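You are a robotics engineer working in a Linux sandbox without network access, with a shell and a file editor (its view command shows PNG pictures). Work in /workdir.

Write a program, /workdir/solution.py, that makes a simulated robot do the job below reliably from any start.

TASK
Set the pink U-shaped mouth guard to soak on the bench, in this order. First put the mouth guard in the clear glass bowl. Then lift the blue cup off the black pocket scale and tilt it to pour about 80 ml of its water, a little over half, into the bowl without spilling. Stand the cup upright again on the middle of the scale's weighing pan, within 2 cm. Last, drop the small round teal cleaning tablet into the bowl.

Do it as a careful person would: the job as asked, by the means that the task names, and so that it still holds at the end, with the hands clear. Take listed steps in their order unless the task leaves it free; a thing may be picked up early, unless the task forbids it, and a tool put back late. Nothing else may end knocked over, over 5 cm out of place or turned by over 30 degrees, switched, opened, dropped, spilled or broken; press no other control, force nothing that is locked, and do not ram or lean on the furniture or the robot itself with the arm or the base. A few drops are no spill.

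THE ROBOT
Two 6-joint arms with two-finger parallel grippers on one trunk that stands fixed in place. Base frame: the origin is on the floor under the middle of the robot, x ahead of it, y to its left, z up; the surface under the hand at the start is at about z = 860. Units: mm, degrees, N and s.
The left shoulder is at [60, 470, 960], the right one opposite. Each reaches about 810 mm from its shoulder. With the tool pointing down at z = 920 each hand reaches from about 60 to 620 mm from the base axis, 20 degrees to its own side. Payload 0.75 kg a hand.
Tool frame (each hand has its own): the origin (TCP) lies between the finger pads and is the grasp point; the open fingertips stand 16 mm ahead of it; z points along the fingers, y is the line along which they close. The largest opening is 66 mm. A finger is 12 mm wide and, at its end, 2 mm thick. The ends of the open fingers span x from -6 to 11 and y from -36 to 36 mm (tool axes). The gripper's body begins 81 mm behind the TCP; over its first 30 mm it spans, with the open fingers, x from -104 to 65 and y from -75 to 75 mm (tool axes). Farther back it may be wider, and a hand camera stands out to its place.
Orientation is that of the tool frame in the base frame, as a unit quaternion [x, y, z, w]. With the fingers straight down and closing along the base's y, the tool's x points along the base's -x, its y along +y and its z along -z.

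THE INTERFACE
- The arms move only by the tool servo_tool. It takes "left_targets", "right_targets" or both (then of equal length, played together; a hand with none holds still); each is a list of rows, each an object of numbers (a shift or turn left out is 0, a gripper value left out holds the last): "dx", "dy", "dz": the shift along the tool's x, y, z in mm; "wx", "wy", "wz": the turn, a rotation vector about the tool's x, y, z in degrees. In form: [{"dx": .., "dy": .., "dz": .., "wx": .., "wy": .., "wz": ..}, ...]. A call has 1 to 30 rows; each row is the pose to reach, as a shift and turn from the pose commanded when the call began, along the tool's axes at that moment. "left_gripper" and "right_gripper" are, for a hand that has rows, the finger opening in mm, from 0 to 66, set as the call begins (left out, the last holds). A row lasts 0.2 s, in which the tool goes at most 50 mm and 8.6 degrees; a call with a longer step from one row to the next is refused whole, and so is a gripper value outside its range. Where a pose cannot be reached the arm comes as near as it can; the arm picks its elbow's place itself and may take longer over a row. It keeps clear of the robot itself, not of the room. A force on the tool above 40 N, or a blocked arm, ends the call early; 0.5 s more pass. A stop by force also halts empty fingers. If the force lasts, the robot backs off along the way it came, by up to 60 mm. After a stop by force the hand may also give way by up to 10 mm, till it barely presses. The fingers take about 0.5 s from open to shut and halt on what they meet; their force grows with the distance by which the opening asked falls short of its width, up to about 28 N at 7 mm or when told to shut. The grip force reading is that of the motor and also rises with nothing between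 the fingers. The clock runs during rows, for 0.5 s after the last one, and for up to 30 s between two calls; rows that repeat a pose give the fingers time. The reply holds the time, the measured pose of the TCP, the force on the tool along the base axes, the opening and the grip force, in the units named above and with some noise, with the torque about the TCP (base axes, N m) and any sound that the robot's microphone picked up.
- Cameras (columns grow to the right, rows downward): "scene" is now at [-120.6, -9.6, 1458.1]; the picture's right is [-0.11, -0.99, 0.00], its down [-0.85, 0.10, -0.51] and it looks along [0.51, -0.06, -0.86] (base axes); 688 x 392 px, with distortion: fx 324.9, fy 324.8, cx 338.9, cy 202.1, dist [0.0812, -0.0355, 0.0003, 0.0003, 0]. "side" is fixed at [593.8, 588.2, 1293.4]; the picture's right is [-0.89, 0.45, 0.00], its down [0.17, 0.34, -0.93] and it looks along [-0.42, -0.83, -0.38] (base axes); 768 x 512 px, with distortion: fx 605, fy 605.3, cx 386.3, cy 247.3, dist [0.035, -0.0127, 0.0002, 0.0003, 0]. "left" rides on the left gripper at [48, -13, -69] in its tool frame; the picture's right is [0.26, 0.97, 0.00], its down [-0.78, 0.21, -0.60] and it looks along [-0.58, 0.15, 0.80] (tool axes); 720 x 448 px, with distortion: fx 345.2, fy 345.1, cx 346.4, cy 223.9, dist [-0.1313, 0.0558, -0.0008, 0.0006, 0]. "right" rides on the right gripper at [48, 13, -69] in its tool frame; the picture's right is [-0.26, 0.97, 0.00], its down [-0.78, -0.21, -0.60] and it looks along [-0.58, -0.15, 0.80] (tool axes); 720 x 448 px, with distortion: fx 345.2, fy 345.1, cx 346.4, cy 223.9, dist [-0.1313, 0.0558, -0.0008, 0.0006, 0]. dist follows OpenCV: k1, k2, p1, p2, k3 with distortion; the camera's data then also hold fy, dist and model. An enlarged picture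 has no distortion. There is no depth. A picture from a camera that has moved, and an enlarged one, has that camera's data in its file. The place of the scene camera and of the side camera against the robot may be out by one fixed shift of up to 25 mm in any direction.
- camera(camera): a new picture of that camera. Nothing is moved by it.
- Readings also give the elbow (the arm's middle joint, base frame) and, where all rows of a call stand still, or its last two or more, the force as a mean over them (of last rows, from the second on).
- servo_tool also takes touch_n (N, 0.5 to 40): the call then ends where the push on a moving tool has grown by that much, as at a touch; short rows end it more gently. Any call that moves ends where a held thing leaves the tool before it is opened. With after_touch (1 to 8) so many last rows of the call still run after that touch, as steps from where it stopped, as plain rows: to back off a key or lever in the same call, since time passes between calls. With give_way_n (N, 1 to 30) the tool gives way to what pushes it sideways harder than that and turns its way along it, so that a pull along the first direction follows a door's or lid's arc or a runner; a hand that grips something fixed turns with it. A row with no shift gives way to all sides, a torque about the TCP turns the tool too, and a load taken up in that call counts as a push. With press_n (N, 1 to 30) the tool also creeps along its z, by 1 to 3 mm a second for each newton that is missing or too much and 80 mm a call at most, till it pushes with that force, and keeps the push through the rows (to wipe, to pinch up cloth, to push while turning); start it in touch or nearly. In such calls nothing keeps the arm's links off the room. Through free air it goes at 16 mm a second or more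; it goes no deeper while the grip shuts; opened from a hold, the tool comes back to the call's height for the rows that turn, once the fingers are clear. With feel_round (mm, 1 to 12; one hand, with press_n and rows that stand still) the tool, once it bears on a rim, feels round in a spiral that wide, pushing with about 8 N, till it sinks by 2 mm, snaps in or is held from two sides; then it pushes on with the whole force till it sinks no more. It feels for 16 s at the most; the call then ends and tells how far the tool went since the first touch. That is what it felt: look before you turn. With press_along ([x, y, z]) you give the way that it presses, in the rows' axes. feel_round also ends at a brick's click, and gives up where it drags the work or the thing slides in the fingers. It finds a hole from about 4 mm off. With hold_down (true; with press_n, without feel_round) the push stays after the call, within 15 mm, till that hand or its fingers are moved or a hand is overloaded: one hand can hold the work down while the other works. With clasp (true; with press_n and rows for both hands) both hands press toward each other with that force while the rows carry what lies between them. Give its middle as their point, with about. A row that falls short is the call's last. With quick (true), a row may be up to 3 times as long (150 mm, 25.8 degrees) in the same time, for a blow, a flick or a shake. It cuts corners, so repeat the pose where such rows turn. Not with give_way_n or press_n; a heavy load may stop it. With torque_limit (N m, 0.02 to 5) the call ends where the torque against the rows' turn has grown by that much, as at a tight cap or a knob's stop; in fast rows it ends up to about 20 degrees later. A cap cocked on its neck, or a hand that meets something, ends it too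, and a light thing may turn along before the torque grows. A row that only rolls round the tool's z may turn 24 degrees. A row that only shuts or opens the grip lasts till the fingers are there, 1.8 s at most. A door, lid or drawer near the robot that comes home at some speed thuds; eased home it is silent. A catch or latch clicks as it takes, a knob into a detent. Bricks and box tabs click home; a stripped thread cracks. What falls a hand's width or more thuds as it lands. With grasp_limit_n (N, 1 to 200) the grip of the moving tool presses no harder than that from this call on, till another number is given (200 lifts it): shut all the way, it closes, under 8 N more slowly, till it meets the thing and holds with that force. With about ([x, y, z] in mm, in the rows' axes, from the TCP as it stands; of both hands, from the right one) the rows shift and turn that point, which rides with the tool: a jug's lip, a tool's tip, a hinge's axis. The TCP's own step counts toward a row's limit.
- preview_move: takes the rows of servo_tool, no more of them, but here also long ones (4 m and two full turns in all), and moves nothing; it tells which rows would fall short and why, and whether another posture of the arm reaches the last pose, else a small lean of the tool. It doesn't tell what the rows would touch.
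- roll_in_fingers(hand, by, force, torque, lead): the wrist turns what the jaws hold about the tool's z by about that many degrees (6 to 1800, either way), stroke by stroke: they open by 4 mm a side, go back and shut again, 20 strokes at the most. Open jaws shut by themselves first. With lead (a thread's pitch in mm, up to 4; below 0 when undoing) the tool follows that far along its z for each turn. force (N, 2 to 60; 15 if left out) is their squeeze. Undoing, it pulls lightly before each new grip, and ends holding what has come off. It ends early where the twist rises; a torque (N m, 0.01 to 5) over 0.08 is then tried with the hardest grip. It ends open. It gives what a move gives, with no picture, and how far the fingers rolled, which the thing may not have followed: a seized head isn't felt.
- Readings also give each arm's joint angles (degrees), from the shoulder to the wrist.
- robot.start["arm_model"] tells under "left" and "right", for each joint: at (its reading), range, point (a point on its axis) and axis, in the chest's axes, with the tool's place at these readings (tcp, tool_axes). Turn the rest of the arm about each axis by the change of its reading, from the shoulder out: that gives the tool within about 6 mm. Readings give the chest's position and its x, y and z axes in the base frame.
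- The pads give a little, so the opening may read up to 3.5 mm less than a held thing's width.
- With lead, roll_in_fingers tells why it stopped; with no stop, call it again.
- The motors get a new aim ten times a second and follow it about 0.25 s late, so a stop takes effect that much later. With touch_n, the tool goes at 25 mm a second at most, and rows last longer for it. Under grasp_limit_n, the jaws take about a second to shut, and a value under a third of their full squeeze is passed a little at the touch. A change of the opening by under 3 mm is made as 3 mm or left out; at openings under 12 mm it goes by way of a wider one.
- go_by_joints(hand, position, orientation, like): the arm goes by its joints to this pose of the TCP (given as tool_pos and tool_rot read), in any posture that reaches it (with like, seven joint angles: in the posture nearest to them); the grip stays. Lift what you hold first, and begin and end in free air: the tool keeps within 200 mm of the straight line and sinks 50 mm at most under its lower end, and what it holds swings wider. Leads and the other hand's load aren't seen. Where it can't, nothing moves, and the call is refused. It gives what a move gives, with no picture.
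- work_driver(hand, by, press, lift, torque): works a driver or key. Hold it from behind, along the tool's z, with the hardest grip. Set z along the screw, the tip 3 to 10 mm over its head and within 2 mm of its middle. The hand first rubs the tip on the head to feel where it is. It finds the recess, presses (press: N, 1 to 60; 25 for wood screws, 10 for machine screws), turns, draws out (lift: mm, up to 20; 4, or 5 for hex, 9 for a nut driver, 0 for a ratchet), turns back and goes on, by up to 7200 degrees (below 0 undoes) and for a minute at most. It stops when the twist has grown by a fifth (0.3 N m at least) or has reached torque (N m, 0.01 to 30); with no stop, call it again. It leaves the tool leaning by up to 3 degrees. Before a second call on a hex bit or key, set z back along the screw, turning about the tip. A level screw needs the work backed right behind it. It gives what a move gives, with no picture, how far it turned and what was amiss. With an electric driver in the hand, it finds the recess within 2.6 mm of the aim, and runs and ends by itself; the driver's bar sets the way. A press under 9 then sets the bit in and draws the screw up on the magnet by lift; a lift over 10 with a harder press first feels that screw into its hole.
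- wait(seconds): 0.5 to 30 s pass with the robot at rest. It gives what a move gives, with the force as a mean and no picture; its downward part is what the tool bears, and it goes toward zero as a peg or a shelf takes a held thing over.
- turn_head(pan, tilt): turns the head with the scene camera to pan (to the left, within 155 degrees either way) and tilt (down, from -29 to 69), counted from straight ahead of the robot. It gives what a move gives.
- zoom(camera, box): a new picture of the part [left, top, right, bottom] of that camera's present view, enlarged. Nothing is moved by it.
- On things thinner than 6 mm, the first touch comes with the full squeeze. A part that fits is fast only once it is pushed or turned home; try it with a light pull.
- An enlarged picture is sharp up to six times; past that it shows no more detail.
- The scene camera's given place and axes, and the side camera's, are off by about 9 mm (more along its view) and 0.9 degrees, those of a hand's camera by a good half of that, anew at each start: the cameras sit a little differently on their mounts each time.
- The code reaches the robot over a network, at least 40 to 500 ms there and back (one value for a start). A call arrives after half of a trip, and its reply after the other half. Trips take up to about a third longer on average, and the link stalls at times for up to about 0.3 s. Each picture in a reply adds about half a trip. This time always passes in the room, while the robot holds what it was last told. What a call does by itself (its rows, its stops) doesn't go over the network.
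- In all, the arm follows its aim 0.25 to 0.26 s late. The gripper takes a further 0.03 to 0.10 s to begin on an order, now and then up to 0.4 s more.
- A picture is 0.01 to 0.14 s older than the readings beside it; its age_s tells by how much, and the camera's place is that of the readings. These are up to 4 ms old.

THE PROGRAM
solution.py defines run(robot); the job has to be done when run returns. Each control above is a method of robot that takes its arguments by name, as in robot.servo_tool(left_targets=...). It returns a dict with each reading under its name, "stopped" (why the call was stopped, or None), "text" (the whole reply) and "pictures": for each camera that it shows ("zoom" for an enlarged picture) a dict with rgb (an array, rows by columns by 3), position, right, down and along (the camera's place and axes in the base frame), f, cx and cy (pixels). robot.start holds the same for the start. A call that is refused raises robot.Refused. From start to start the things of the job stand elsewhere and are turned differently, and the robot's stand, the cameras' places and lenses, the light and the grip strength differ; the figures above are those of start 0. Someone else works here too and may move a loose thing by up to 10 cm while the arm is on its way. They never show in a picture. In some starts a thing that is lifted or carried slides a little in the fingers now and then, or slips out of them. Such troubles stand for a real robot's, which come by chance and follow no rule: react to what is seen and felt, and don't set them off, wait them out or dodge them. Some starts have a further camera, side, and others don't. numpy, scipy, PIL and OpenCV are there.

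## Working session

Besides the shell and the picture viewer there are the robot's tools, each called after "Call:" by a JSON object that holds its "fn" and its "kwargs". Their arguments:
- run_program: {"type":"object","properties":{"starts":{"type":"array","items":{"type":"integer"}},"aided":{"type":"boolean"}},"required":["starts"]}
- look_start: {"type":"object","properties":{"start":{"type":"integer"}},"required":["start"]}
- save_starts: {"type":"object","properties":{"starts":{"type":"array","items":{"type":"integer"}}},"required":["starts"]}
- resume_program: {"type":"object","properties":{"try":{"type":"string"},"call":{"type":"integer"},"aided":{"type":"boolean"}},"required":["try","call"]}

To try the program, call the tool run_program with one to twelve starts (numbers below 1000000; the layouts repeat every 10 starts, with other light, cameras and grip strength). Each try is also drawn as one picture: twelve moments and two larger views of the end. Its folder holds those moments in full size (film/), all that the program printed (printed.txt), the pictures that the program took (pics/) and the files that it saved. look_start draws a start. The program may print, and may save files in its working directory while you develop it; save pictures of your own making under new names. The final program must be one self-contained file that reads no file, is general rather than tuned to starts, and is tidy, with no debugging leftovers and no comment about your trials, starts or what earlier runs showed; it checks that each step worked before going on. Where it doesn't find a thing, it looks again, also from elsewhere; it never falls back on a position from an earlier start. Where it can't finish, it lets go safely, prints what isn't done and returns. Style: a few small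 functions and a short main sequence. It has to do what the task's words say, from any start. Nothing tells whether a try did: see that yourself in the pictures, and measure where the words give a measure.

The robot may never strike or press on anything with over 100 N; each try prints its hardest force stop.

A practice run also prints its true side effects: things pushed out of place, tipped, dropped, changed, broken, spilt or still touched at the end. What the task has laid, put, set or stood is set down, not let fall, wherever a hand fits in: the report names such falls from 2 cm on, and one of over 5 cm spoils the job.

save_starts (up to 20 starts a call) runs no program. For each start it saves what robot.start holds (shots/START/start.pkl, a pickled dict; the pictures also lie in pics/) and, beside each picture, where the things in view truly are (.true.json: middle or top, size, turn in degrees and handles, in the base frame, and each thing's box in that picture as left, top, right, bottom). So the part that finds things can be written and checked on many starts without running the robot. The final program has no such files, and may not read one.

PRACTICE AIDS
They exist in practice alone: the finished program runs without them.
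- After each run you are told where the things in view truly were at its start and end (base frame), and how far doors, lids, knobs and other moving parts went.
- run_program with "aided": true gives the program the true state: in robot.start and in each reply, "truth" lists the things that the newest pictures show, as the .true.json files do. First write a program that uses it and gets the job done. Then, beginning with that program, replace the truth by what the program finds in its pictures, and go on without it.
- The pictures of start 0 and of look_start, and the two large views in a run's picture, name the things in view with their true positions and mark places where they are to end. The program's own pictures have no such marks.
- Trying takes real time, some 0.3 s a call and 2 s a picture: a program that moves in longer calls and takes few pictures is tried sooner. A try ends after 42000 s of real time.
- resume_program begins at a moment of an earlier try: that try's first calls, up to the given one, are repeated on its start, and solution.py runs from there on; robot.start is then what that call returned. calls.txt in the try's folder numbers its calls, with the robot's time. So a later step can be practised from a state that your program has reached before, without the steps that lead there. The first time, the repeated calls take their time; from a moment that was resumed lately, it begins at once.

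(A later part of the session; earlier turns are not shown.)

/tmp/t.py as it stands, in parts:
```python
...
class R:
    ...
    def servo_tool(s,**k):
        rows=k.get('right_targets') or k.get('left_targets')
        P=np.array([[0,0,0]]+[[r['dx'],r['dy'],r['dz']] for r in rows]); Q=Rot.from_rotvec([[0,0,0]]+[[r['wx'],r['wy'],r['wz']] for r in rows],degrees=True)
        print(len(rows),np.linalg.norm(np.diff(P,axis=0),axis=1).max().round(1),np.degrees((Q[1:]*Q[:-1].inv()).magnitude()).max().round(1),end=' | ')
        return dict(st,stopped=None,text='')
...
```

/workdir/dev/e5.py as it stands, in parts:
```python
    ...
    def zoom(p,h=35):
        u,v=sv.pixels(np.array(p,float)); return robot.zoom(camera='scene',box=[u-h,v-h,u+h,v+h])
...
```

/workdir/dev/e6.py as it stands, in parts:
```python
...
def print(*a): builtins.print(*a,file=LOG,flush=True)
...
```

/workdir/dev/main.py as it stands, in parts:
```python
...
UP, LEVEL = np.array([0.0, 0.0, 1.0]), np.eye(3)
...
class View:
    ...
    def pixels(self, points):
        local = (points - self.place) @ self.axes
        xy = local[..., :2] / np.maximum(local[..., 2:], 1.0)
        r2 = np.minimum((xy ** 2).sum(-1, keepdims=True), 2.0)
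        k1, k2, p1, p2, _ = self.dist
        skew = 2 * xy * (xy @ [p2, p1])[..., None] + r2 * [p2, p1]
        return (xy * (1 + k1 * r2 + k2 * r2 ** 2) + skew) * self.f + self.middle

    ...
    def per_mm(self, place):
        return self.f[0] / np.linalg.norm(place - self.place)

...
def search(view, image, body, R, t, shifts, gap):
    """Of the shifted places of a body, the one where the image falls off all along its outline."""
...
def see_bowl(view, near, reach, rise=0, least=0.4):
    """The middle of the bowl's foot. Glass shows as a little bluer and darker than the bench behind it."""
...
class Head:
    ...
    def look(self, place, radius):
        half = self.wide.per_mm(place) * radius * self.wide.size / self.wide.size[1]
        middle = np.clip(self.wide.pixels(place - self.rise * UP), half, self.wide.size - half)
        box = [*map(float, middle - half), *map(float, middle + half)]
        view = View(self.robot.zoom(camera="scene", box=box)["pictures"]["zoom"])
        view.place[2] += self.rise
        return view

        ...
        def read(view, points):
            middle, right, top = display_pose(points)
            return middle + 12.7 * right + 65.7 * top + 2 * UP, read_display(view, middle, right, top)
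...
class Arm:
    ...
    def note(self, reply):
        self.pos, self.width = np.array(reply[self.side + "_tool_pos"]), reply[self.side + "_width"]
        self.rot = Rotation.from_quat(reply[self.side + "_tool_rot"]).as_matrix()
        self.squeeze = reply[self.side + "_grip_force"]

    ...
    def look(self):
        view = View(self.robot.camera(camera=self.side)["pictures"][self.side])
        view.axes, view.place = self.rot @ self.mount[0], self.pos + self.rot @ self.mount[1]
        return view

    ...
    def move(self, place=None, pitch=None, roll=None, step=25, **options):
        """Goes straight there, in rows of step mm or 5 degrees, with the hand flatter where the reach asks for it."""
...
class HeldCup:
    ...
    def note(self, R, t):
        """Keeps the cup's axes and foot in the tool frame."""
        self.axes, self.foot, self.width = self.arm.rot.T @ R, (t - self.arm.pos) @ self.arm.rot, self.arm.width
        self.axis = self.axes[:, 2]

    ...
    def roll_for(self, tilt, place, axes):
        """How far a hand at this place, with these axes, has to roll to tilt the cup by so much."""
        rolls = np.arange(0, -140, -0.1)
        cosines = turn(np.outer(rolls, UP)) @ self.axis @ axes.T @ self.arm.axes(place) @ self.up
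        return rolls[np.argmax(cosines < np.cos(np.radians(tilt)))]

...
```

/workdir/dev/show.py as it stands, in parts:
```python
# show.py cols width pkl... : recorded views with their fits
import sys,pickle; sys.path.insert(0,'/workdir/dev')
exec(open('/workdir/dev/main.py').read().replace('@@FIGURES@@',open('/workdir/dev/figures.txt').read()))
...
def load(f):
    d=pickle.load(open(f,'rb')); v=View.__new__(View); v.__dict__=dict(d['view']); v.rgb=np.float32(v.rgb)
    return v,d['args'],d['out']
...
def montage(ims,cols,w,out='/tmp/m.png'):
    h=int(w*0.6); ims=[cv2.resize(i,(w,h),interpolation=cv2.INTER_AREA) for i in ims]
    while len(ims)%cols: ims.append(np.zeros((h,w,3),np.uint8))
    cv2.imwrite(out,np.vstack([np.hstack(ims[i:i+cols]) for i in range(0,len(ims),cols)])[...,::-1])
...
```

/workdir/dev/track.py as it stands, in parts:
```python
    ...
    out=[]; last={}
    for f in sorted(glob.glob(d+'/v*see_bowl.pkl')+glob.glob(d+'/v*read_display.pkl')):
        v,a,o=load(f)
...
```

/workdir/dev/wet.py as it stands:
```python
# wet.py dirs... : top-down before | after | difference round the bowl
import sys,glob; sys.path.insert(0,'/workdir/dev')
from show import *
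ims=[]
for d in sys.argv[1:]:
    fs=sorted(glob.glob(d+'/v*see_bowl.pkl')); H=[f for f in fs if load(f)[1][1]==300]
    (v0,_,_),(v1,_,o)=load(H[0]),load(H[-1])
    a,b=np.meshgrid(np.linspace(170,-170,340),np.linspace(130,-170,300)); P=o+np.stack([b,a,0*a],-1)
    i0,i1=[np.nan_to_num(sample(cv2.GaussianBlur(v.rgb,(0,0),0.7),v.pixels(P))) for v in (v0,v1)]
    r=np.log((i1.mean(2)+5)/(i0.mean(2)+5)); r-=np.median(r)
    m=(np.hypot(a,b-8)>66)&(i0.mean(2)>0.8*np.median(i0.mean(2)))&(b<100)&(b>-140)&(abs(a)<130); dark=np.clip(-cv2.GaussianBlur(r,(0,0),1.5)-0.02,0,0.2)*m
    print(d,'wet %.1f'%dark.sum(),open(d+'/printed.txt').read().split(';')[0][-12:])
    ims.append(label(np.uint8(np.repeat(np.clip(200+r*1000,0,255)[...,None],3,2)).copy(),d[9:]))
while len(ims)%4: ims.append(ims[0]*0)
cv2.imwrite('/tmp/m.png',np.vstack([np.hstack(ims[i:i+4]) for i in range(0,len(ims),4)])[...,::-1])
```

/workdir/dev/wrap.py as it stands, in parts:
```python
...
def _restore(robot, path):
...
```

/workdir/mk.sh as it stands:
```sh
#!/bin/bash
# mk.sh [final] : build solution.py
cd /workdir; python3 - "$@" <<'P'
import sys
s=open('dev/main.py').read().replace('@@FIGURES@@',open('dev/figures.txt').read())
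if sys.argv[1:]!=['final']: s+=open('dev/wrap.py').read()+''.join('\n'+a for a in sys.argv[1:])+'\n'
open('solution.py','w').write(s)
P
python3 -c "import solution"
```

```bash
cd /workdir/runs; sed -n '/#13 /,/sees_in the mouth guard True/p' 034_start313/log.txt | cut -c1-135; sed -n 1,22p 034_start319/log.txt | cut -c1-130; ls 034_start319/*.pkl | head -12 | tr '\n' ' '; python3 ../dev/show.py 3 620 034_start313/v024*.pkl 034_start313/v031*.pkl 034_start313/v033*.pkl 034_start313/v035*.pkl 034_start313/v048*.pkl 034_start319/v013*.pkl
```

```text
  #13 patch mouth  [ 376.6 -211. ] [46.1 57.3]
  #14 patch mouth  [ 376.6 -211.5] [47.8 57.5]
#15 r pinch pos [ 388.1 -222.4 1015.9] att [ 90.  -28.3] lag [ 3.7  4.4 -0.9] w 40.0 F [-13. -11.  -5.]
  #16 patch mouth  [ 367.1 -223.3] [32.8 53.2]
#17 r pinch pos [ 381.9 -222.4  960.7] att [ 90. -42.] lag [-2.4  0.2 -6.6] w 40.0 F [3. 2. 7.]
  #18 patch mouth  [ 361.3 -221.6] [38.8 55. ]
#19 r pinch pos [ 374.1 -219.6  922.7] att [ 90. -42.] lag [-1.9 -1.2 -6.3] w 40.0 F [4. 3. 7.]
  #20 patch mouth  [ 359.8 -219. ] [36.5 55. ]
#21 r pinch pos [ 372.7 -216.5  901.3] att [ 90. -42.] lag [-1.  -2.2 -6.6] w 40.0 F [3. 1. 7.]
  #22 patch mouth  [ 357.9 -216.3] [38.  54.8]
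#23 r pinch pos [ 374.5 -214.1  892. ] att [ 90. -42.] lag [-1.3 -1.1 -5.6] w 40.0 F [2. 1. 6.]
  #24 patch mouth  [ 357.8 -216.9] [36.8 54.7]
   STOPPED stopped in row 14 (right hand): the force on the tool changed by as much as was asked; the commanded pose now 
#25 r pinch pos [ 375.7 -213.1  874.3] att [ 89.3 -41.8] lag [0. 0. 0.] w 39.8 F [ 1. -0.  3.]
#27 r grip (0, 15) pos [ 376.  -213.3  874.3] w 13.1 sq 14.7
#28 r pinch pos [ 373.7 -213.   988.4] att [ 89.3 -41.8] lag [ 2.  -0.1 10.9] w 13.1 F [-2.  0. -9.]
#30 r let_go_in_bowl pos [ 373.2  -64.7 1034.6] att [ 90. -90.] lag [ 0.2  3.5 -2.4] w 13.1 F [-17. -24. -12.]
  #31 fit see_bowl [367.  -76.1 854.2] axis [-0.3  1.7 57.3] q 0.50
#32 r let_go_in_bowl pos [367.5 -71.5 976.9] att [ 90. -90.] lag [-0.3 -1.1 11.9] w 13.1 F [16. 22.  5.]
  #33 fit see_bowl [364.5 -71.4 854.5] axis [-0.2  0.8 57.3] q 0.32
#34 r let_go_in_bowl pos [365.  -73.8 955.2] att [ 90. -90.] lag [-0.8  1.3 13.3] w 13.1 F [17. 21.  3.]
  #35 fit see_bowl [363.  -70.1 853.2] axis [ 0.3  1.4 57.3] q 0.35
#36 r let_go_in_bowl pos [362.7 -70.7 943.2] att [ 90. -90.] lag [-0.5  1.9  5.3] w 13.1 F [11. 14.  4.]
#38 r let_go_in_bowl pos [368.  -63.8 923. ] att [ 90. -90.] lag [ 0.1  2.9 -3.2] w 13.1 F [-11. -15.  -0.]
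#39 r let_go_in_bowl pos [370.8 -59.8 896.4] att [ 90. -90.] lag [-2.2 -0.2 -8.3] w 13.1 F [4. 5. 6.]
#40 r let_go_in_bowl pos [369.1 -60.3 881.1] att [ 90. -90.] lag [ -2.7  -2.8 -10.2] w 13.3 F [7. 8. 9.]
#42 r grip (21.3,) pos [367.7 -62.  878.2] w 21.4 sq 0.3
#43 r let_go_in_bowl pos [364.5 -66.7 911.6] att [ 90. -90.] lag [ 1.9  3.6 19.3] w 21.4 F [ -2.  -2. -10.]
#44 r let_go_in_bowl pos [366.2 -63.3 998.4] att [ 90. -90.] lag [ 0.2  0.2 17.5] w 21.4 F [-2. -2. -9.]
#45 r clear pos [ 350.3  -84.1 1047.1] att [ 90. -90.] lag [-2.1 -3.2 12.9] w 21.4 F [16. 22.  8.]
#46 r park pos [ 302.6 -469.6 1143.5] att [90.  0.] lag [-2.4 -0.4  6.5] w 21.4 F [ 1.  0. -8.]
  #47 fit see_bowl [374.  -62.4 860.1] axis [-0.   0.1 57.3] q 0.95
  #48 fit see_bowl [373.6 -62.8 860.3] axis [-0.2  0.1 57.3] q 0.78
  #50 sees_in the mouth guard True
  #0 fit __init__ [ 274.2  104.  1105.1] axis [ -0.7   0.8 -57.3] q 0.91
  #0 fit __init__ [ 269.8  -98.1 1114.3] axis [ -0.5  -0.7 -57.3] q 1.00
#1 l park pos [ 301.4  470.2 1144.4] att [90.  0.] lag [-1.4 -0.1  5.6] w 66.0 F [ -2.  -1. -11.]
#2 r park pos [ 301.4 -470.7 1142.9] att [90.  0.] lag [-1.4  0.8  7.1] w 66.0 F [-0.  1. -9.]
  #5 patch scale' [353. 245.] [23.4 53.3] [796.4 -98.2] [26.4 47.6]
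  #6 patch scale' [352.5 244.3] [21.5 51.7]
  grams 195
  #8 fit see_cup [421.1 237.  879.5] axis [-1.4 -1.6 57.3] q 0.99
  #9 fit see_bowl [532.7 -26.8 859.9] axis [ 0.  -0.1 57.3] q 1.00
  #10 fit see_bowl [532.5 -27.  859.8] axis [-0.  -0.2 57.3] q 0.97
  #12 sees_in the mouth guard False
  #13 patch mouth  [355.9 -18.4] [43.3 56.2]
  #14 patch mouth  [355.7 -18.7] [45.2 57.3]
#15 r pinch pos [ 371.6  -28.5 1021.7] att [ 86.9 -13.5] lag [-1.4  4.1 -6.7] w 40.0 F [-16. -23.  -8.]
  #16 patch mouth 
>> Trouble in putting the mouth guard in the bowl: the mouth guard is not to be seen.
#17 r clear pos [ 355.1  -49.7 1046.2] att [ 86.9 -13.5] lag [-0.8 -3.3 13.8] w 40.0 F [16. 24.  8.]
#18 r park pos [ 302.4 -470.1 1142. ] att [90.  0.] lag [-2.4  0.2  8. ] w 40.0 F [ 1.  1. -8.]
  #19 fit see_bowl [532.5 -26.8 860. ] axis [ 0.  -0.1 57.3] q 1.00
  #20 fit see_bowl [532.4 -27.  859.9] axis [-0.  -0.2 57.3] q 0.97
  #22 sees_in the mouth guard False
  #23 patch mouth  [355.9 -18.3] [43.5 56.3]
034_start319/v005_find_patches.pkl 034_start319/v006_find_patches.pkl 034_start319/v006_read_display.pkl 034_start319/v008_see_cup.pkl 034_start319/v009_see_bowl.pkl 034_start319/v010_see_bowl.pkl 034_start319/v013_find_patches.pkl 034_start319/v014_find_patches.pkl 034_start319/v016_find_patches.pkl 034_start319/v019_see_bowl.pkl 034_start319/v020_see_bowl.pkl 034_start319/v023_find_patches.pkl 
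```

View /tmp/m.png

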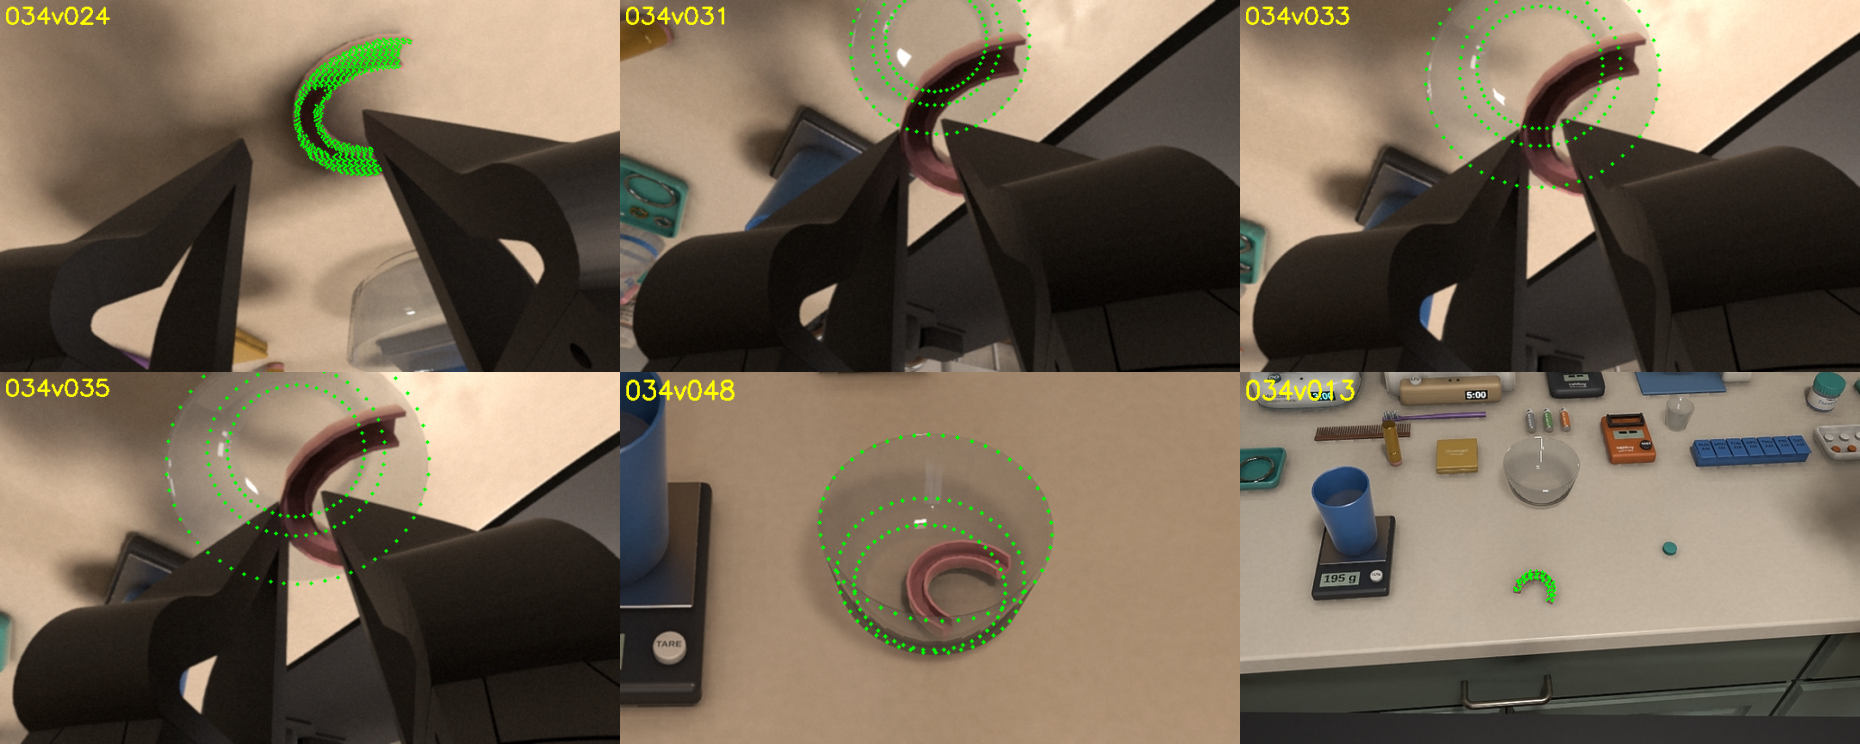

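```bash
cd /workdir/runs; sed -n '/#14[0-9] /,$p' 034_start313/log.txt | cut -c1-135; ls 034_start313/*see_bowl.pkl | cut -d/ -f2 | tr '\n' ' '; F=($(ls 034_start313/v1*see_bowl.pkl)); python3 ../dev/show.py 3 620 ${F[1]} ${F[4]} ${F[-1]} 034_start319/v016*.pkl 034_start319/v026*.pkl 034_start313/v016*.pkl
```

```text
#141 r let_go_in_bowl pos [ 374.5  -66.4 1029.1] att [90. 90.] lag [-0.4  3.4  3. ] w 18.6 F [-17. -23. -12.]
  #142 fit see_bowl [367.8 -79.  855.2] axis [-0.9  2.1 57.3] q 0.53
#143 r let_go_in_bowl pos [367.9 -75.8 979.1] att [90. 90.] lag [-0.5  0.2 16.1] w 18.6 F [17. 23.  4.]
  #144 fit see_bowl [365.6 -74.6 854.9] axis [ 0.5  1.1 57.3] q 0.40
#145 r let_go_in_bowl pos [366.5 -76.9 959.9] att [90. 90.] lag [-1.4  2.5 13.2] w 18.6 F [16. 20.  4.]
  #146 fit see_bowl [365.7 -73.7 855.1] axis [-0.2  1.5 57.3] q 0.43
#147 r let_go_in_bowl pos [364.5 -74.9 942.7] att [90. 90.] lag [-0.1  3.7  7.6] w 18.6 F [12. 13.  4.]
#149 r let_go_in_bowl pos [364.4 -74.8 942.4] att [90. 90.] lag [1.2 4.8 7.7] w 18.6 F [1. 0. 0.]
#150 r let_go_in_bowl pos [367.6 -71.6 930. ] att [90. 90.] lag [-0.6  2.7 -3.2] w 18.6 F [3. 4. 7.]
#151 r let_go_in_bowl pos [365.  -73.5 907.8] att [90. 90.] lag [ 0.1  2.5 -3.9] w 18.6 F [4. 4. 6.]
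#153 r grip (26.6,) pos [364.5 -73.7 907.1] w 26.7 sq 0.2
#154 r let_go_in_bowl pos [362.6 -75.  942.7] att [90. 90.] lag [ 2.5  4.  21.2] w 26.7 F [-1. -2. -9.]
#155 r let_go_in_bowl pos [ 363.8  -72.2 1035.3] att [90. 90.] lag [ 1.3  1.2 13.6] w 26.7 F [ -8. -11. -10.]
#156 r clear pos [ 347.1  -94.1 1046.2] att [90. 90.] lag [-1.5 -1.9 13.8] w 26.7 F [15. 22.  9.]
#157 r park pos [ 301.4 -472.1 1145.3] att [90.  0.] lag [-1.2  2.1  4.7] w 26.7 F [ 1.  1. -9.]
  #158 fit see_bowl [374.6 -63.  859.9] axis [ 0.   0.  57.3] q 0.82
  #159 fit see_bowl [374.2 -63.1 860.1] axis [-0.1  0.1 57.3] q 0.77
  #161 sees_in the tablet True
>> Done.
v009_see_bowl.pkl v010_see_bowl.pkl v031_see_bowl.pkl v033_see_bowl.pkl v035_see_bowl.pkl v047_see_bowl.pkl v048_see_bowl.pkl v055_see_bowl.pkl v056_see_bowl.pkl v080_see_bowl.pkl v084_see_bowl.pkl v092_see_bowl.pkl v120_see_bowl.pkl v121_see_bowl.pkl v142_see_bowl.pkl v144_see_bowl.pkl v146_see_bowl.pkl v158_see_bowl.pkl v159_see_bowl.pkl 
```

View /tmp/m.png

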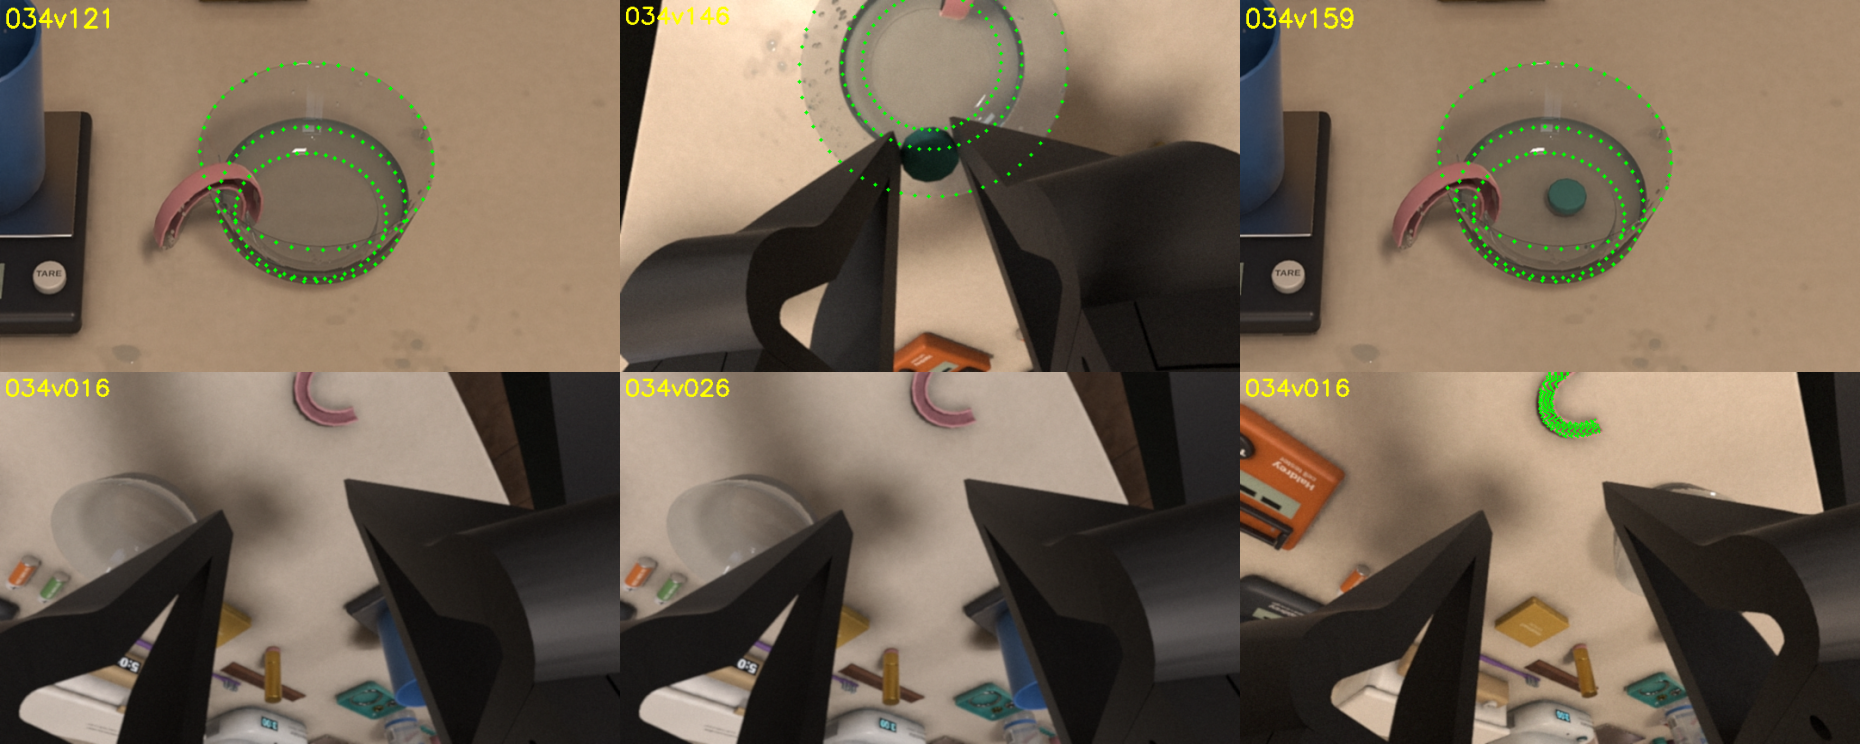

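```bash
cd /workdir/runs; sed -n '/l follow/,/#99 /p' 034_start313/log.txt | cut -c1-135; ls 034_start313/film | tr '\n' ' '; sed -n '92,96p' 034_start313/calls.txt;  ls 034_start313/v0[89]*.pkl | cut -d/ -f2 | tr '\n' ' '; python3 ../dev/show.py 3 620 034_start313/v080*.pkl 034_start313/v087*.pkl 034_start313/v092*.pkl 034_start313/v095*.pkl 034_start313/v099*.pkl 034_start313/v101*.pkl; cp /tmp/m.png /tmp/m1.png; python3 ../dev/wet.py 034_start31[0-8]
```

```text
#79 l follow pos [343.1  86.6 996.8] att [35.  0.] lag [-1.9 -0.4 11.7] w 59.1 F [ 9. -6.  2.]
  #80 fit see_bowl [373.8 -62.6 860.4] axis [-0.   0.1 57.3] q 0.92
STATE 80
  #82 fit see_cup [342.1  87.2 976.1] axis [ 1.1  1.9 57.3] q 0.53
#83 l pour pos [ 265.7 -105.2 1008.3] att [35.  0.] lag [-3.1 -5.2  5.8] w 59.1 F [-10.  17.  -3.]
  #84 fit see_bowl [335.3 -21.9 860.4] axis [ 0.  -0.  57.3] q 0.25
#85 l pour pos [ 263.4 -111.4  963.5] att [ 35.  -45.7] lag [-0.8  1.   0.6] w 59.1 F [-1. -1.  4.]
  #87 fit see_cup [ 250.9 -114.   947. ] axis [33.2  9.9 45.7] q 0.50
  #88 fit see_cup [ 269.  -113.1  952.4] axis [33.2  8.9 45.8] q 0.79
#89 l pour pos [ 265.8 -107.9  959.3] att [ 35.  -45.7] lag [ 0.6 -1.1 14.9] w 59.1 F [-4.  7. -4.]
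#90 l pour pos [ 266.2 -109.7  949.9] att [ 35.  -45.7] lag [0.2 0.7 0.3] w 59.1 F [ 3. -2.  5.]
#91 l pour pos [ 266.  -109.6  935.5] att [ 35.  -45.7] lag [0.4 0.6 0.1] w 59.1 F [ 2. -2.  4.]
  #92 fit see_bowl [315.9 -45.4 860.4] axis [-0.   0.  57.3] q 0.17
#93 l pour pos [ 266.4 -108.8  933.2] att [ 35.  -45.7] lag [-0.  -0.2  2.4] w 59.1 F [-4.  6.  1.]
  #95 fit see_cup [ 253.7 -111.4  917.1] axis [33.6 10.  45.3] q 0.49
#96 l set_down pos [ 267.6 -107.6  980.6] att [ 35.  -45.7] lag [-1.2 -1.4 32.3] w 59.1 F [ -2.  -1. -11.]
#97 l set_down pos [ 268.4 -107.7  981.8] att [35.  0.] lag [-2.  -1.3 31.1] w 59.1 F [ 4. -6. -8.]
#98 l set_down pos [372.3 101.7 998.1] att [35.  0.] lag [-3.2  2.5 14.8] w 59.1 F [ 12. -12.  -5.]
  #99 patch scale' [324.1 118.2] [22.7 53.4] [ 750.7 -261.8] [25. 50.]
00_0s.png 01_14s.png 02_32s.png 03_45s.png 04_64s.png 05_83s.png 06_101s.png 07_122s.png 08_145s.png 09_162s.png 10_192s.png 11_226s.png 92 125.0 s zoom
93 128.7 s servo_tool
94 130.0 s wait
95 130.3 s camera
96 132.9 s servo_tool
v080_see_bowl.pkl v082_see_cup.pkl v084_see_bowl.pkl v087_see_cup.pkl v088_see_cup.pkl v092_see_bowl.pkl v095_see_cup.pkl v099_find_patches.pkl 034_start310 wet 1.2 Poured 80 g
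034_start311 wet 127.7 Poured 77 g
034_start312 wet 114.9 Poured 84 g
034_start313 wet 209.8 Poured 74 g
034_start314 wet 106.7 Poured 77 g
034_start315 wet 99.8 Poured 78 g
034_start316 wet 78.9 Poured 83 g
034_start317 wet 141.6 Poured 79 g
034_start318 wet 115.9 Poured 75 g
```

View /tmp/m1.png

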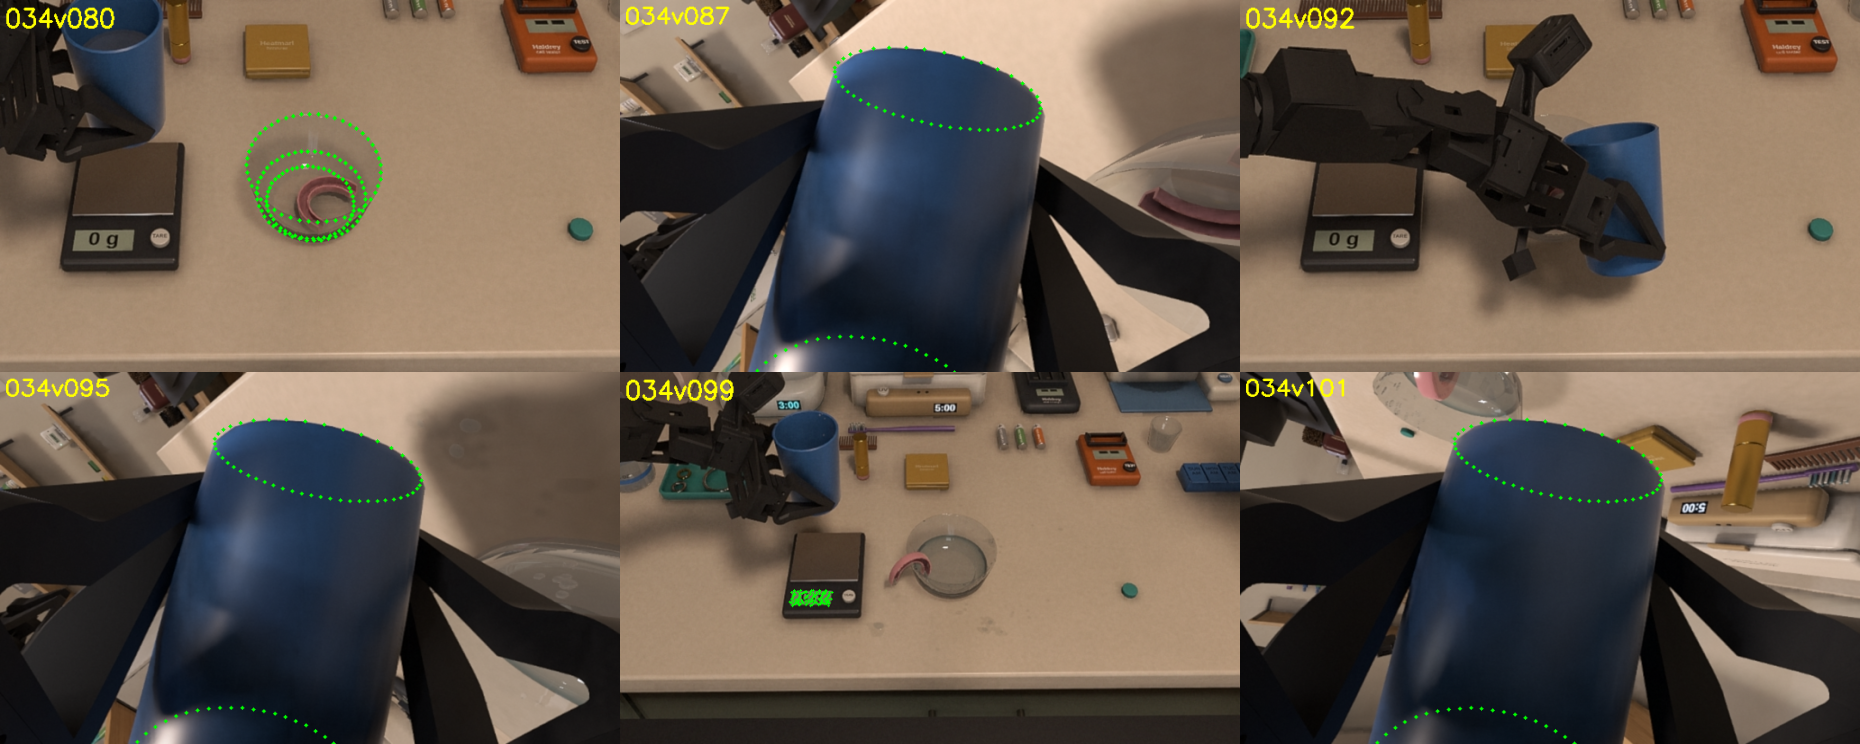

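```bash
cd /workdir/runs; python3 - <<'P'
import glob,re,numpy as np
for d in sorted(glob.glob('0[23]*')):
    try: L=open(d+'/log.txt').read().split('\n')
    except: continue
    g=[(int(l.split('#')[-1]),np.array(re.search(r'\[(.*)\]',l)[1].split(),float),l.split('tilt')[1].split()[0]) for l in L if 'true g' in l]
    b=[np.array(re.search(r'\[(.*)\]',l)[1].split(),float) for l in L if 'true b' in l]
    if not g or not b: continue
    pre=[x for x in g if x[0]<70][-1:]; post=[x for x in g if x[0]>=70]
    print(d,' | '.join('#%d %d %d %d t%s'%(n,*(p-b[-1]*[1,1,0]-[0,0,860]),t) for n,p,t in pre+post[:4]))
P
```

```text
021_start1 #41 1 -3 10 t0 | #88 -8 4 18 t12
021_start104 #42 3 5 10 t0 | #89 11 4 16 t10 | #143 4 -12 16 t13 | #144 1 -13 17 t9
021_start105 #41 -4 -3 10 t0 | #88 -1 1 15 t4 | #89 0 -8 16 t15
021_start106 #41 -4 -3 10 t0 | #88 -2 -11 18 t9 | #141 -4 -12 16 t18
021_start107 #43 -8 -6 12 t6 | #88 -7 7 17 t174 | #89 -8 3 17 t173 | #90 -6 9 17 t173 | #141 -12 -5 17 t171
021_start108 #40 -4 -6 11 t3 | #88 1 -5 15 t9 | #89 -2 1 16 t11 | #90 -6 2 16 t9
021_start109 #41 9 0 10 t0 | #88 -7 -10 17 t11
022_start105 #41 -4 -3 10 t0 | #88 12 -4 16 t4 | #89 10 14 16 t8 | #90 3 16 16 t5 | #91 0 16 16 t9
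022_start106 #41 -5 -3 10 t0 | #88 -1 -5 18 t5 | #89 -8 17 18 t9 | #90 -13 15 19 t10
023_start1 #43 4 3 10 t0
023_start105 #41 -4 -3 10 t0
023_start106 #41 -4 -3 10 t0
033_start202 #43 -3 -10 10 t0 | #94 -11 -1 17 t8 | #95 -9 4 17 t8 | #153 -12 1 16 t16
033_start203 #43 -3 -6 10 t0 | #92 -5 0 16 t11 | #93 -5 3 16 t9 | #151 -7 3 14 t12
033_start206 #41 -4 -4 10 t0 | #92 -3 -6 17 t7 | #93 -7 -5 16 t10 | #151 -12 -7 16 t17
033_start208 #41 -2 -8 12 t5 | #92 7 6 16 t3 | #93 2 10 16 t9 | #151 -10 -2 16 t9
```

```bash
cd /workdir/runs; cat > ../dev/gb.py <<'P'
# guard before and after the pour, from the head's close looks
import sys,glob; sys.path.insert(0,'/workdir/dev')
from show import *
ims=[]
for d in sys.argv[1:]:
    fs=[f for f in sorted(glob.glob(d+'/v*see_bowl.pkl')) if load(f)[1][1]==24 and load(f)[2] is not None]
    if len(fs)<5: continue
    for f in (fs[1],fs[-1]):
        v,a,o=load(f); c=v.pixels(o+25*UP).astype(int); r=int(v.per_mm(o)*68)
        im=cv2.resize(np.uint8(v.rgb[max(c[1]-r,0):c[1]+r,c[0]-r:c[0]+r]),(150,150),interpolation=cv2.INTER_AREA); cv2.putText(im,d[-3:],(2,14),0,0.5,(255,255,0),1); ims.append(im)
while len(ims)%10: ims.append(ims[0]*0)
cv2.imwrite('/tmp/m.png',np.vstack([np.hstack(ims[i:i+10]) for i in range(0,len(ims),10)])[...,::-1])
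P
python3 ../dev/gb.py 032_* 033_* 034_*
```

```text
(no output)
```

View /tmp/m.png

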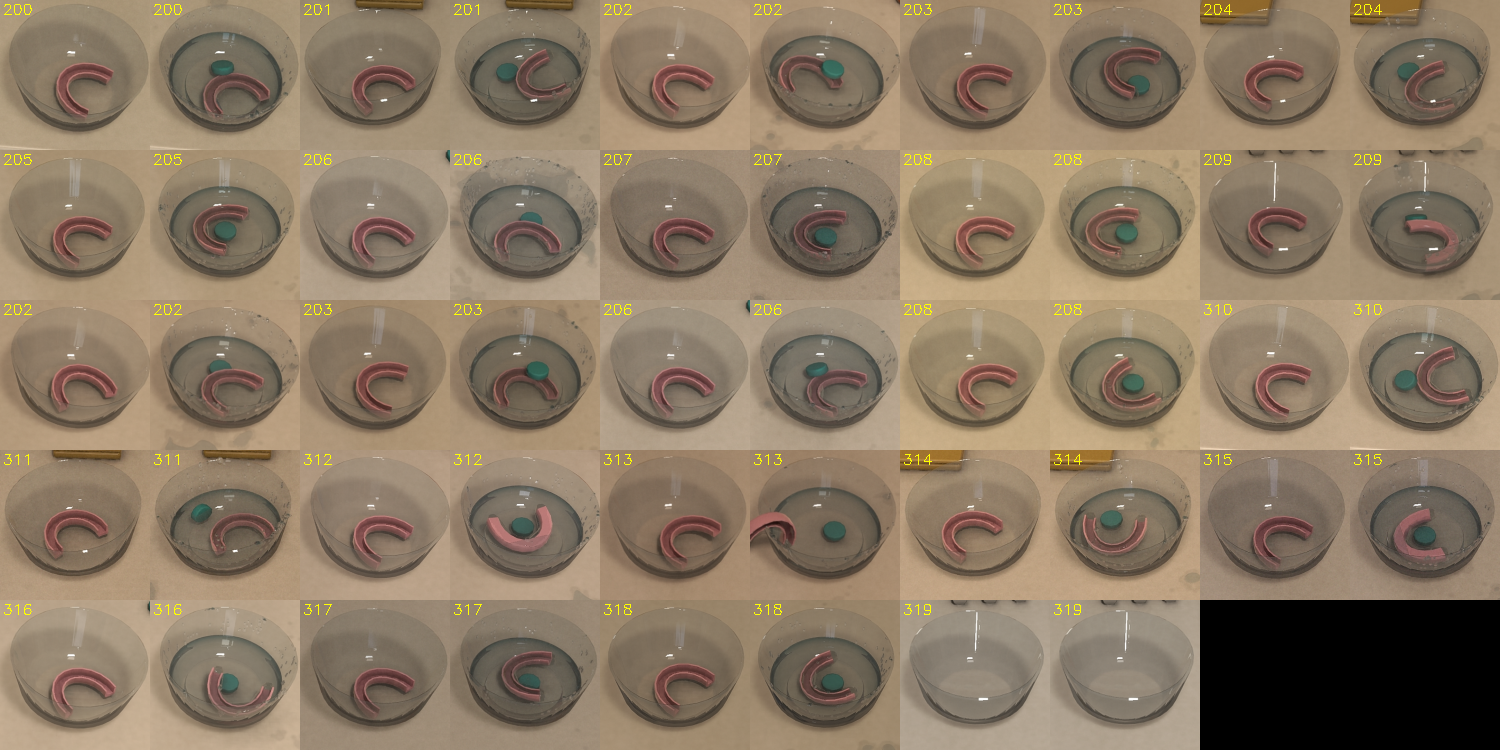

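```bash
cd /workdir; cat dev/x_pour.py; cat dev/wet.py; for d in runs/02[2-9]* runs/03[01]*; do echo $d $(head -c 300 $d/printed.txt | tr '\n' ' '); done
```

```text
def run(robot):
    import glob
    p = np.array(robot.start['pictures']['zoom']['position'])
    path = min(glob.glob('/workdir/runs/023_*/v0[78][0-9]_see_bowl.pkl'), key=lambda f: np.abs(np.int16(_pk.load(open(f, 'rb'))['view']['rgb'][:50, :50]) - robot.start['pictures']['zoom']['rgb'][:50, :50]).mean())
    d = path.rsplit('/', 1)[0]
    job, bowl = _restore(robot, d + '/state.pkl')
    cup = job.left.cup; cup.check_bowl = lambda b: 0
    cup.pour(bowl, 195, 115); cup.stand(); clear(job.left)
    grams = job.head.scale()[1]; v1 = job.head.look(WORK_AREA, 250)
    v0 = View.__new__(View); v0.__dict__ = _pk.load(open(sorted(glob.glob(d + '/v*see_bowl.pkl'))[0], 'rb'))['view']; v0.rgb = np.float32(v0.rgb)
    a, b = np.meshgrid(np.linspace(170, -170, 340), np.linspace(130, -170, 300)); P = bowl + np.stack([b, a, 0 * a], -1)
    i0, i1 = [np.nan_to_num(sample(cv2.GaussianBlur(v.rgb, (0, 0), 0.7), v.pixels(P))) for v in (v0, v1)]
    r = np.log((i1.mean(2) + 5) / (i0.mean(2) + 5)); r -= np.median(r)
    m = (np.hypot(a, b - 8) > 66) & (i0.mean(2) > 0.8 * np.median(i0.mean(2))) & (b < 120) & (b > -140) & (abs(a) < 130)
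    cv2.imwrite('wet.png', np.uint8(np.clip(200 + r * 1000, 0, 255)))
    print(LIP, 'poured', 195 - grams, 'wet %.0f' % (np.clip(-cv2.GaussianBlur(r, (0, 0), 1.5) - 0.02, 0, 0.2) * m).sum())
# wet.py dirs... : top-down before | after | difference round the bowl
import sys,glob; sys.path.insert(0,'/workdir/dev')
from show import *
ims=[]
for d in sys.argv[1:]:
    fs=sorted(glob.glob(d+'/v*see_bowl.pkl')); H=[f for f in fs if load(f)[1][1]==300]
    (v0,_,_),(v1,_,o)=load(H[0]),load(H[-1])
    a,b=np.meshgrid(np.linspace(170,-170,340),np.linspace(130,-170,300)); P=o+np.stack([b,a,0*a],-1)
    i0,i1=[np.nan_to_num(sample(cv2.GaussianBlur(v.rgb,(0,0),0.7),v.pixels(P))) for v in (v0,v1)]
    r=np.log((i1.mean(2)+5)/(i0.mean(2)+5)); r-=np.median(r)
    m=(np.hypot(a,b-8)>66)&(i0.mean(2)>0.8*np.median(i0.mean(2)))&(b<100)&(b>-140)&(abs(a)<130); dark=np.clip(-cv2.GaussianBlur(r,(0,0),1.5)-0.02,0,0.2)*m
    print(d,'wet %.1f'%dark.sum(),open(d+'/printed.txt').read().split(';')[0][-12:])
    ims.append(label(np.uint8(np.repeat(np.clip(200+r*1000,0,255)[...,None],3,2)).copy(),d[9:]))
while len(ims)%4: ims.append(ims[0]*0)
cv2.imwrite('/tmp/m.png',np.vstack([np.hstack(ims[i:i+4]) for i in range(0,len(ims),4)])[...,::-1])
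runs/022_start105 Poured 72 g; the cup stands 2 mm off the middle. Done.
runs/022_start106 Poured 102 g; the cup stands 7 mm off the middle. Done.
runs/023_start1
runs/023_start105
runs/023_start106
runs/024_start106
runs/025_start106 (5, 81) poured 86 wet 184
runs/026_start106 (5, 81) poured 93 wet 351
runs/027_start106 (-15, 74) poured 83 wet 200
runs/028_start106 (-15, 74) poured 85 wet 449
runs/029_start106 (-18, 75) poured 78 wet 138
runs/030_start105 (-18, 75) poured 72 wet 71
runs/031_start1 (-18, 75) poured 72 wet 69
```

```bash
cd /workdir; cat > dev/x_see.py <<'P'
def run(robot):
    job, bowl = _restore(robot, '/workdir/runs/034_start313/state.pkl')
    L, Rr, cup = job.left, job.right, job.left.cup
    L.note(robot.wait(seconds=0.5)); cup.look()
    Rr.yaw = 45; Rr.goal[4] += 45
    Rr.move(np.array([440., -215, 990]), 70, 0)
    def snap(name):
        v = Rr.look(); c = v.pixels(np.array([360, -65, 900.])); return c
    c = snap(0); box = [float(x) for x in (c[0] - 160, max(c[1] - 100, 0), c[0] + 160, max(c[1] - 100, 0) + 200)]
    rot, pos, done = L.rot, L.pos, 0
    for i, part in enumerate(PARTS):
        rolls = [cup.roll_for(69.5 + t, pos, rot) for t in part]
        r = robot.servo_tool(left_targets=[{'wz': float(x - done)} for x in rolls]); done = rolls[-1]
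        for k, p in r['pictures'].items(): cv2.imwrite('p%d_%s.png' % (i, k), p['rgb'][..., ::-1])
        for j in range(2):
            print(i, j, r.get('time'), [(x.get('centre'), x.get('tilt')) for x in r['truth'] if x['name'] == 'mouth guard'])
            r = robot.zoom(camera='right', box=box); cv2.imwrite('z%d%d.png' % (i, j), r['pictures']['zoom']['rgb'][..., ::-1])
P
./mk.sh "$(cat dev/x_see.py)" "PARTS=[[-23,-18,-13,-8],[-4,0]]"
```

```text
(no output)
```

Call:
{"fn": "resume_program", "kwargs": {"try": "034_start313", "call": 92, "aided": true}}

```text
start 313: the program ran to its end; ended at 136 s after 10 calls; force stops 0; side effects: rinse cup tipped; rinse cup is still touched; picture: runs/035_start313/film.png
truly, at the start (base frame, mm): mouth guard middle [353.0, -203.0, 865.0], turned 67.0 degrees; glass blending bowl middle [356.0, -58.0, 885.0], turned -16.0 degrees; rinse cup middle [373.0, 105.0, 927.0], turned -90.0 degrees; pocket scale pan top [373.0, 105.0, 879.0], turned -90.0 degrees; cleaning tablet middle [325.0, -291.0, 864.0], turned 6.0 degrees; tare button middle [309.0, 71.0, 879.0], slid to -0.0 (shut 0.0, open 3.0); pocket scale middle [353.0, 105.0, 869.0], turned -90.0 degrees; lipstick cap middle [543.0, 66.0, 910.0], turned -90.0 degrees; lipstick middle [543.0, 66.0, 893.0], turned -90.0 degrees; bronzer compact lid middle [543.0, -34.0, 872.0], turned to -0.0 degrees (shut 0.0, open 120.0); bronzer compact middle [543.0, -34.0, 864.0], turned -90.0 degrees; battery test button middle [531.0, -341.0, 883.0], slid to -0.0 (shut 0.0, open 3.0); bangle middle [532.0, 284.0, 867.0], turned -90.0 degrees; battery tester middle [563.0, -319.0, 877.0], turned -90.0 degrees; battery contact spring middle [592.0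, -293.0, 887.0], slid to -0.0 (shut 0.0, open 3.0); jewelry dish middle [532.0, 306.0, 868.0], turned -90.0 degrees
truly, at the end (base frame, mm): mouth guard middle [355.0, -63.0, 878.0], turned -161.0 degrees; glass blending bowl middle [356.0, -59.0, 885.0], turned -18.0 degrees; rinse cup middle [289.0, -94.0, 945.0], turned -58.0 degrees; pocket scale pan top [373.0, 105.0, 879.0], turned -90.0 degrees; cleaning tablet middle [325.0, -291.0, 864.0], turned 6.0 degrees; tare button middle [309.0, 71.0, 879.0], slid to -0.0 (shut 0.0, open 3.0); battery test button middle [531.0, -341.0, 883.0], slid to -0.0 (shut 0.0, open 3.0); battery tester middle [563.0, -319.0, 877.0], turned -90.0 degrees; aa battery middle [623.0, -222.0, 866.0], turned -90.0 degrees; aa battery middle [623.0, -192.0, 866.0], turned -90.0 degrees; aa battery middle [623.0, -162.0, 866.0], turned -90.0 degrees; pocket scale middle [353.0, 105.0, 869.0], turned -90.0 degrees; bronzer compact lid middle [543.0, -34.0, 872.0], turned to -0.0 degrees (shut 0.0, open 120.0); bronzer compact middle [543.0, -34.0, 864.0], turned -90.0 degrees; sunday morning lid middle [516.0, -435.0, 884.0], turned to -0.0 degrees (shut 0.0, open 110.0); top middle bench drawer middle [406.0, -95.0, 713.0], slid to 0.0 (shut 0.0, open 359.0)
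truly, parts that move: tare button slides from 0 (shut) to 3 (open) mm: -0 at the start, -0 to -0 on the way, -0 at the end; bronzer compact lid turns from 0 (shut) to 120 (open) degrees: -0 at the start, -0 to -0 on the way, -0 at the end; battery test button slides from 0 (shut) to 3 (open) mm: -0 at the start, -0 to -0 on the way, -0 at the end; battery contact spring slides from 0 (shut) to 3 (open) mm: -0 at the start, -0 to -0 on the way, -0 at the end; monday morning lid turns from 0 (shut) to 110 (open) degrees: -0 at the start, -0 to -0 on the way, -0 at the end; tuesday morning lid turns from 0 (shut) to 110 (open) degrees: -0 at the start, -0 to -0 on the way, -0 at the end; sunday morning lid turns from 0 (shut) to 110 (open) degrees: -0 at the start, -0 to -0 on the way, -0 at the end; wednesday morning lid turns from 0 (shut) to 110 (open) degrees: -0 at the start, -0 to -0 on the way, -0 at the end
0 0 133.2 [([357.0, -53.0, 882.0], 19)]
0 1 None [([356.0, -64.0, 894.0], 99)]
1 0 135.4 [([359.0, -57.0, 874.0], 8)]
1 1 None [([353.0, -57.0, 875.0], 5)]
```

```bash
cd /workdir/runs/035_start313; ls *.png | tr '\n' ' '; python3 - <<'P'
import sys; sys.path.insert(0,'/workdir/dev')
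from show import *
montage([cv2.imread(f)[...,::-1].copy() for f in ['p0_right.png' if __import__('os').path.exists('p0_right.png') else 'p0_left.png','z00.png','z01.png','z10.png']],2,700)
P
```

```text
film.png z00.png z01.png z10.png z11.png [ WARN:0@0.492] global loadsave.cpp:275 findDecoder imread_('p0_left.png'): can't open/read file: check file path/integrity
Traceback (most recent call last):
  File "<stdin>", line 3, in <module>
TypeError: 'NoneType' object is not subscriptable
```

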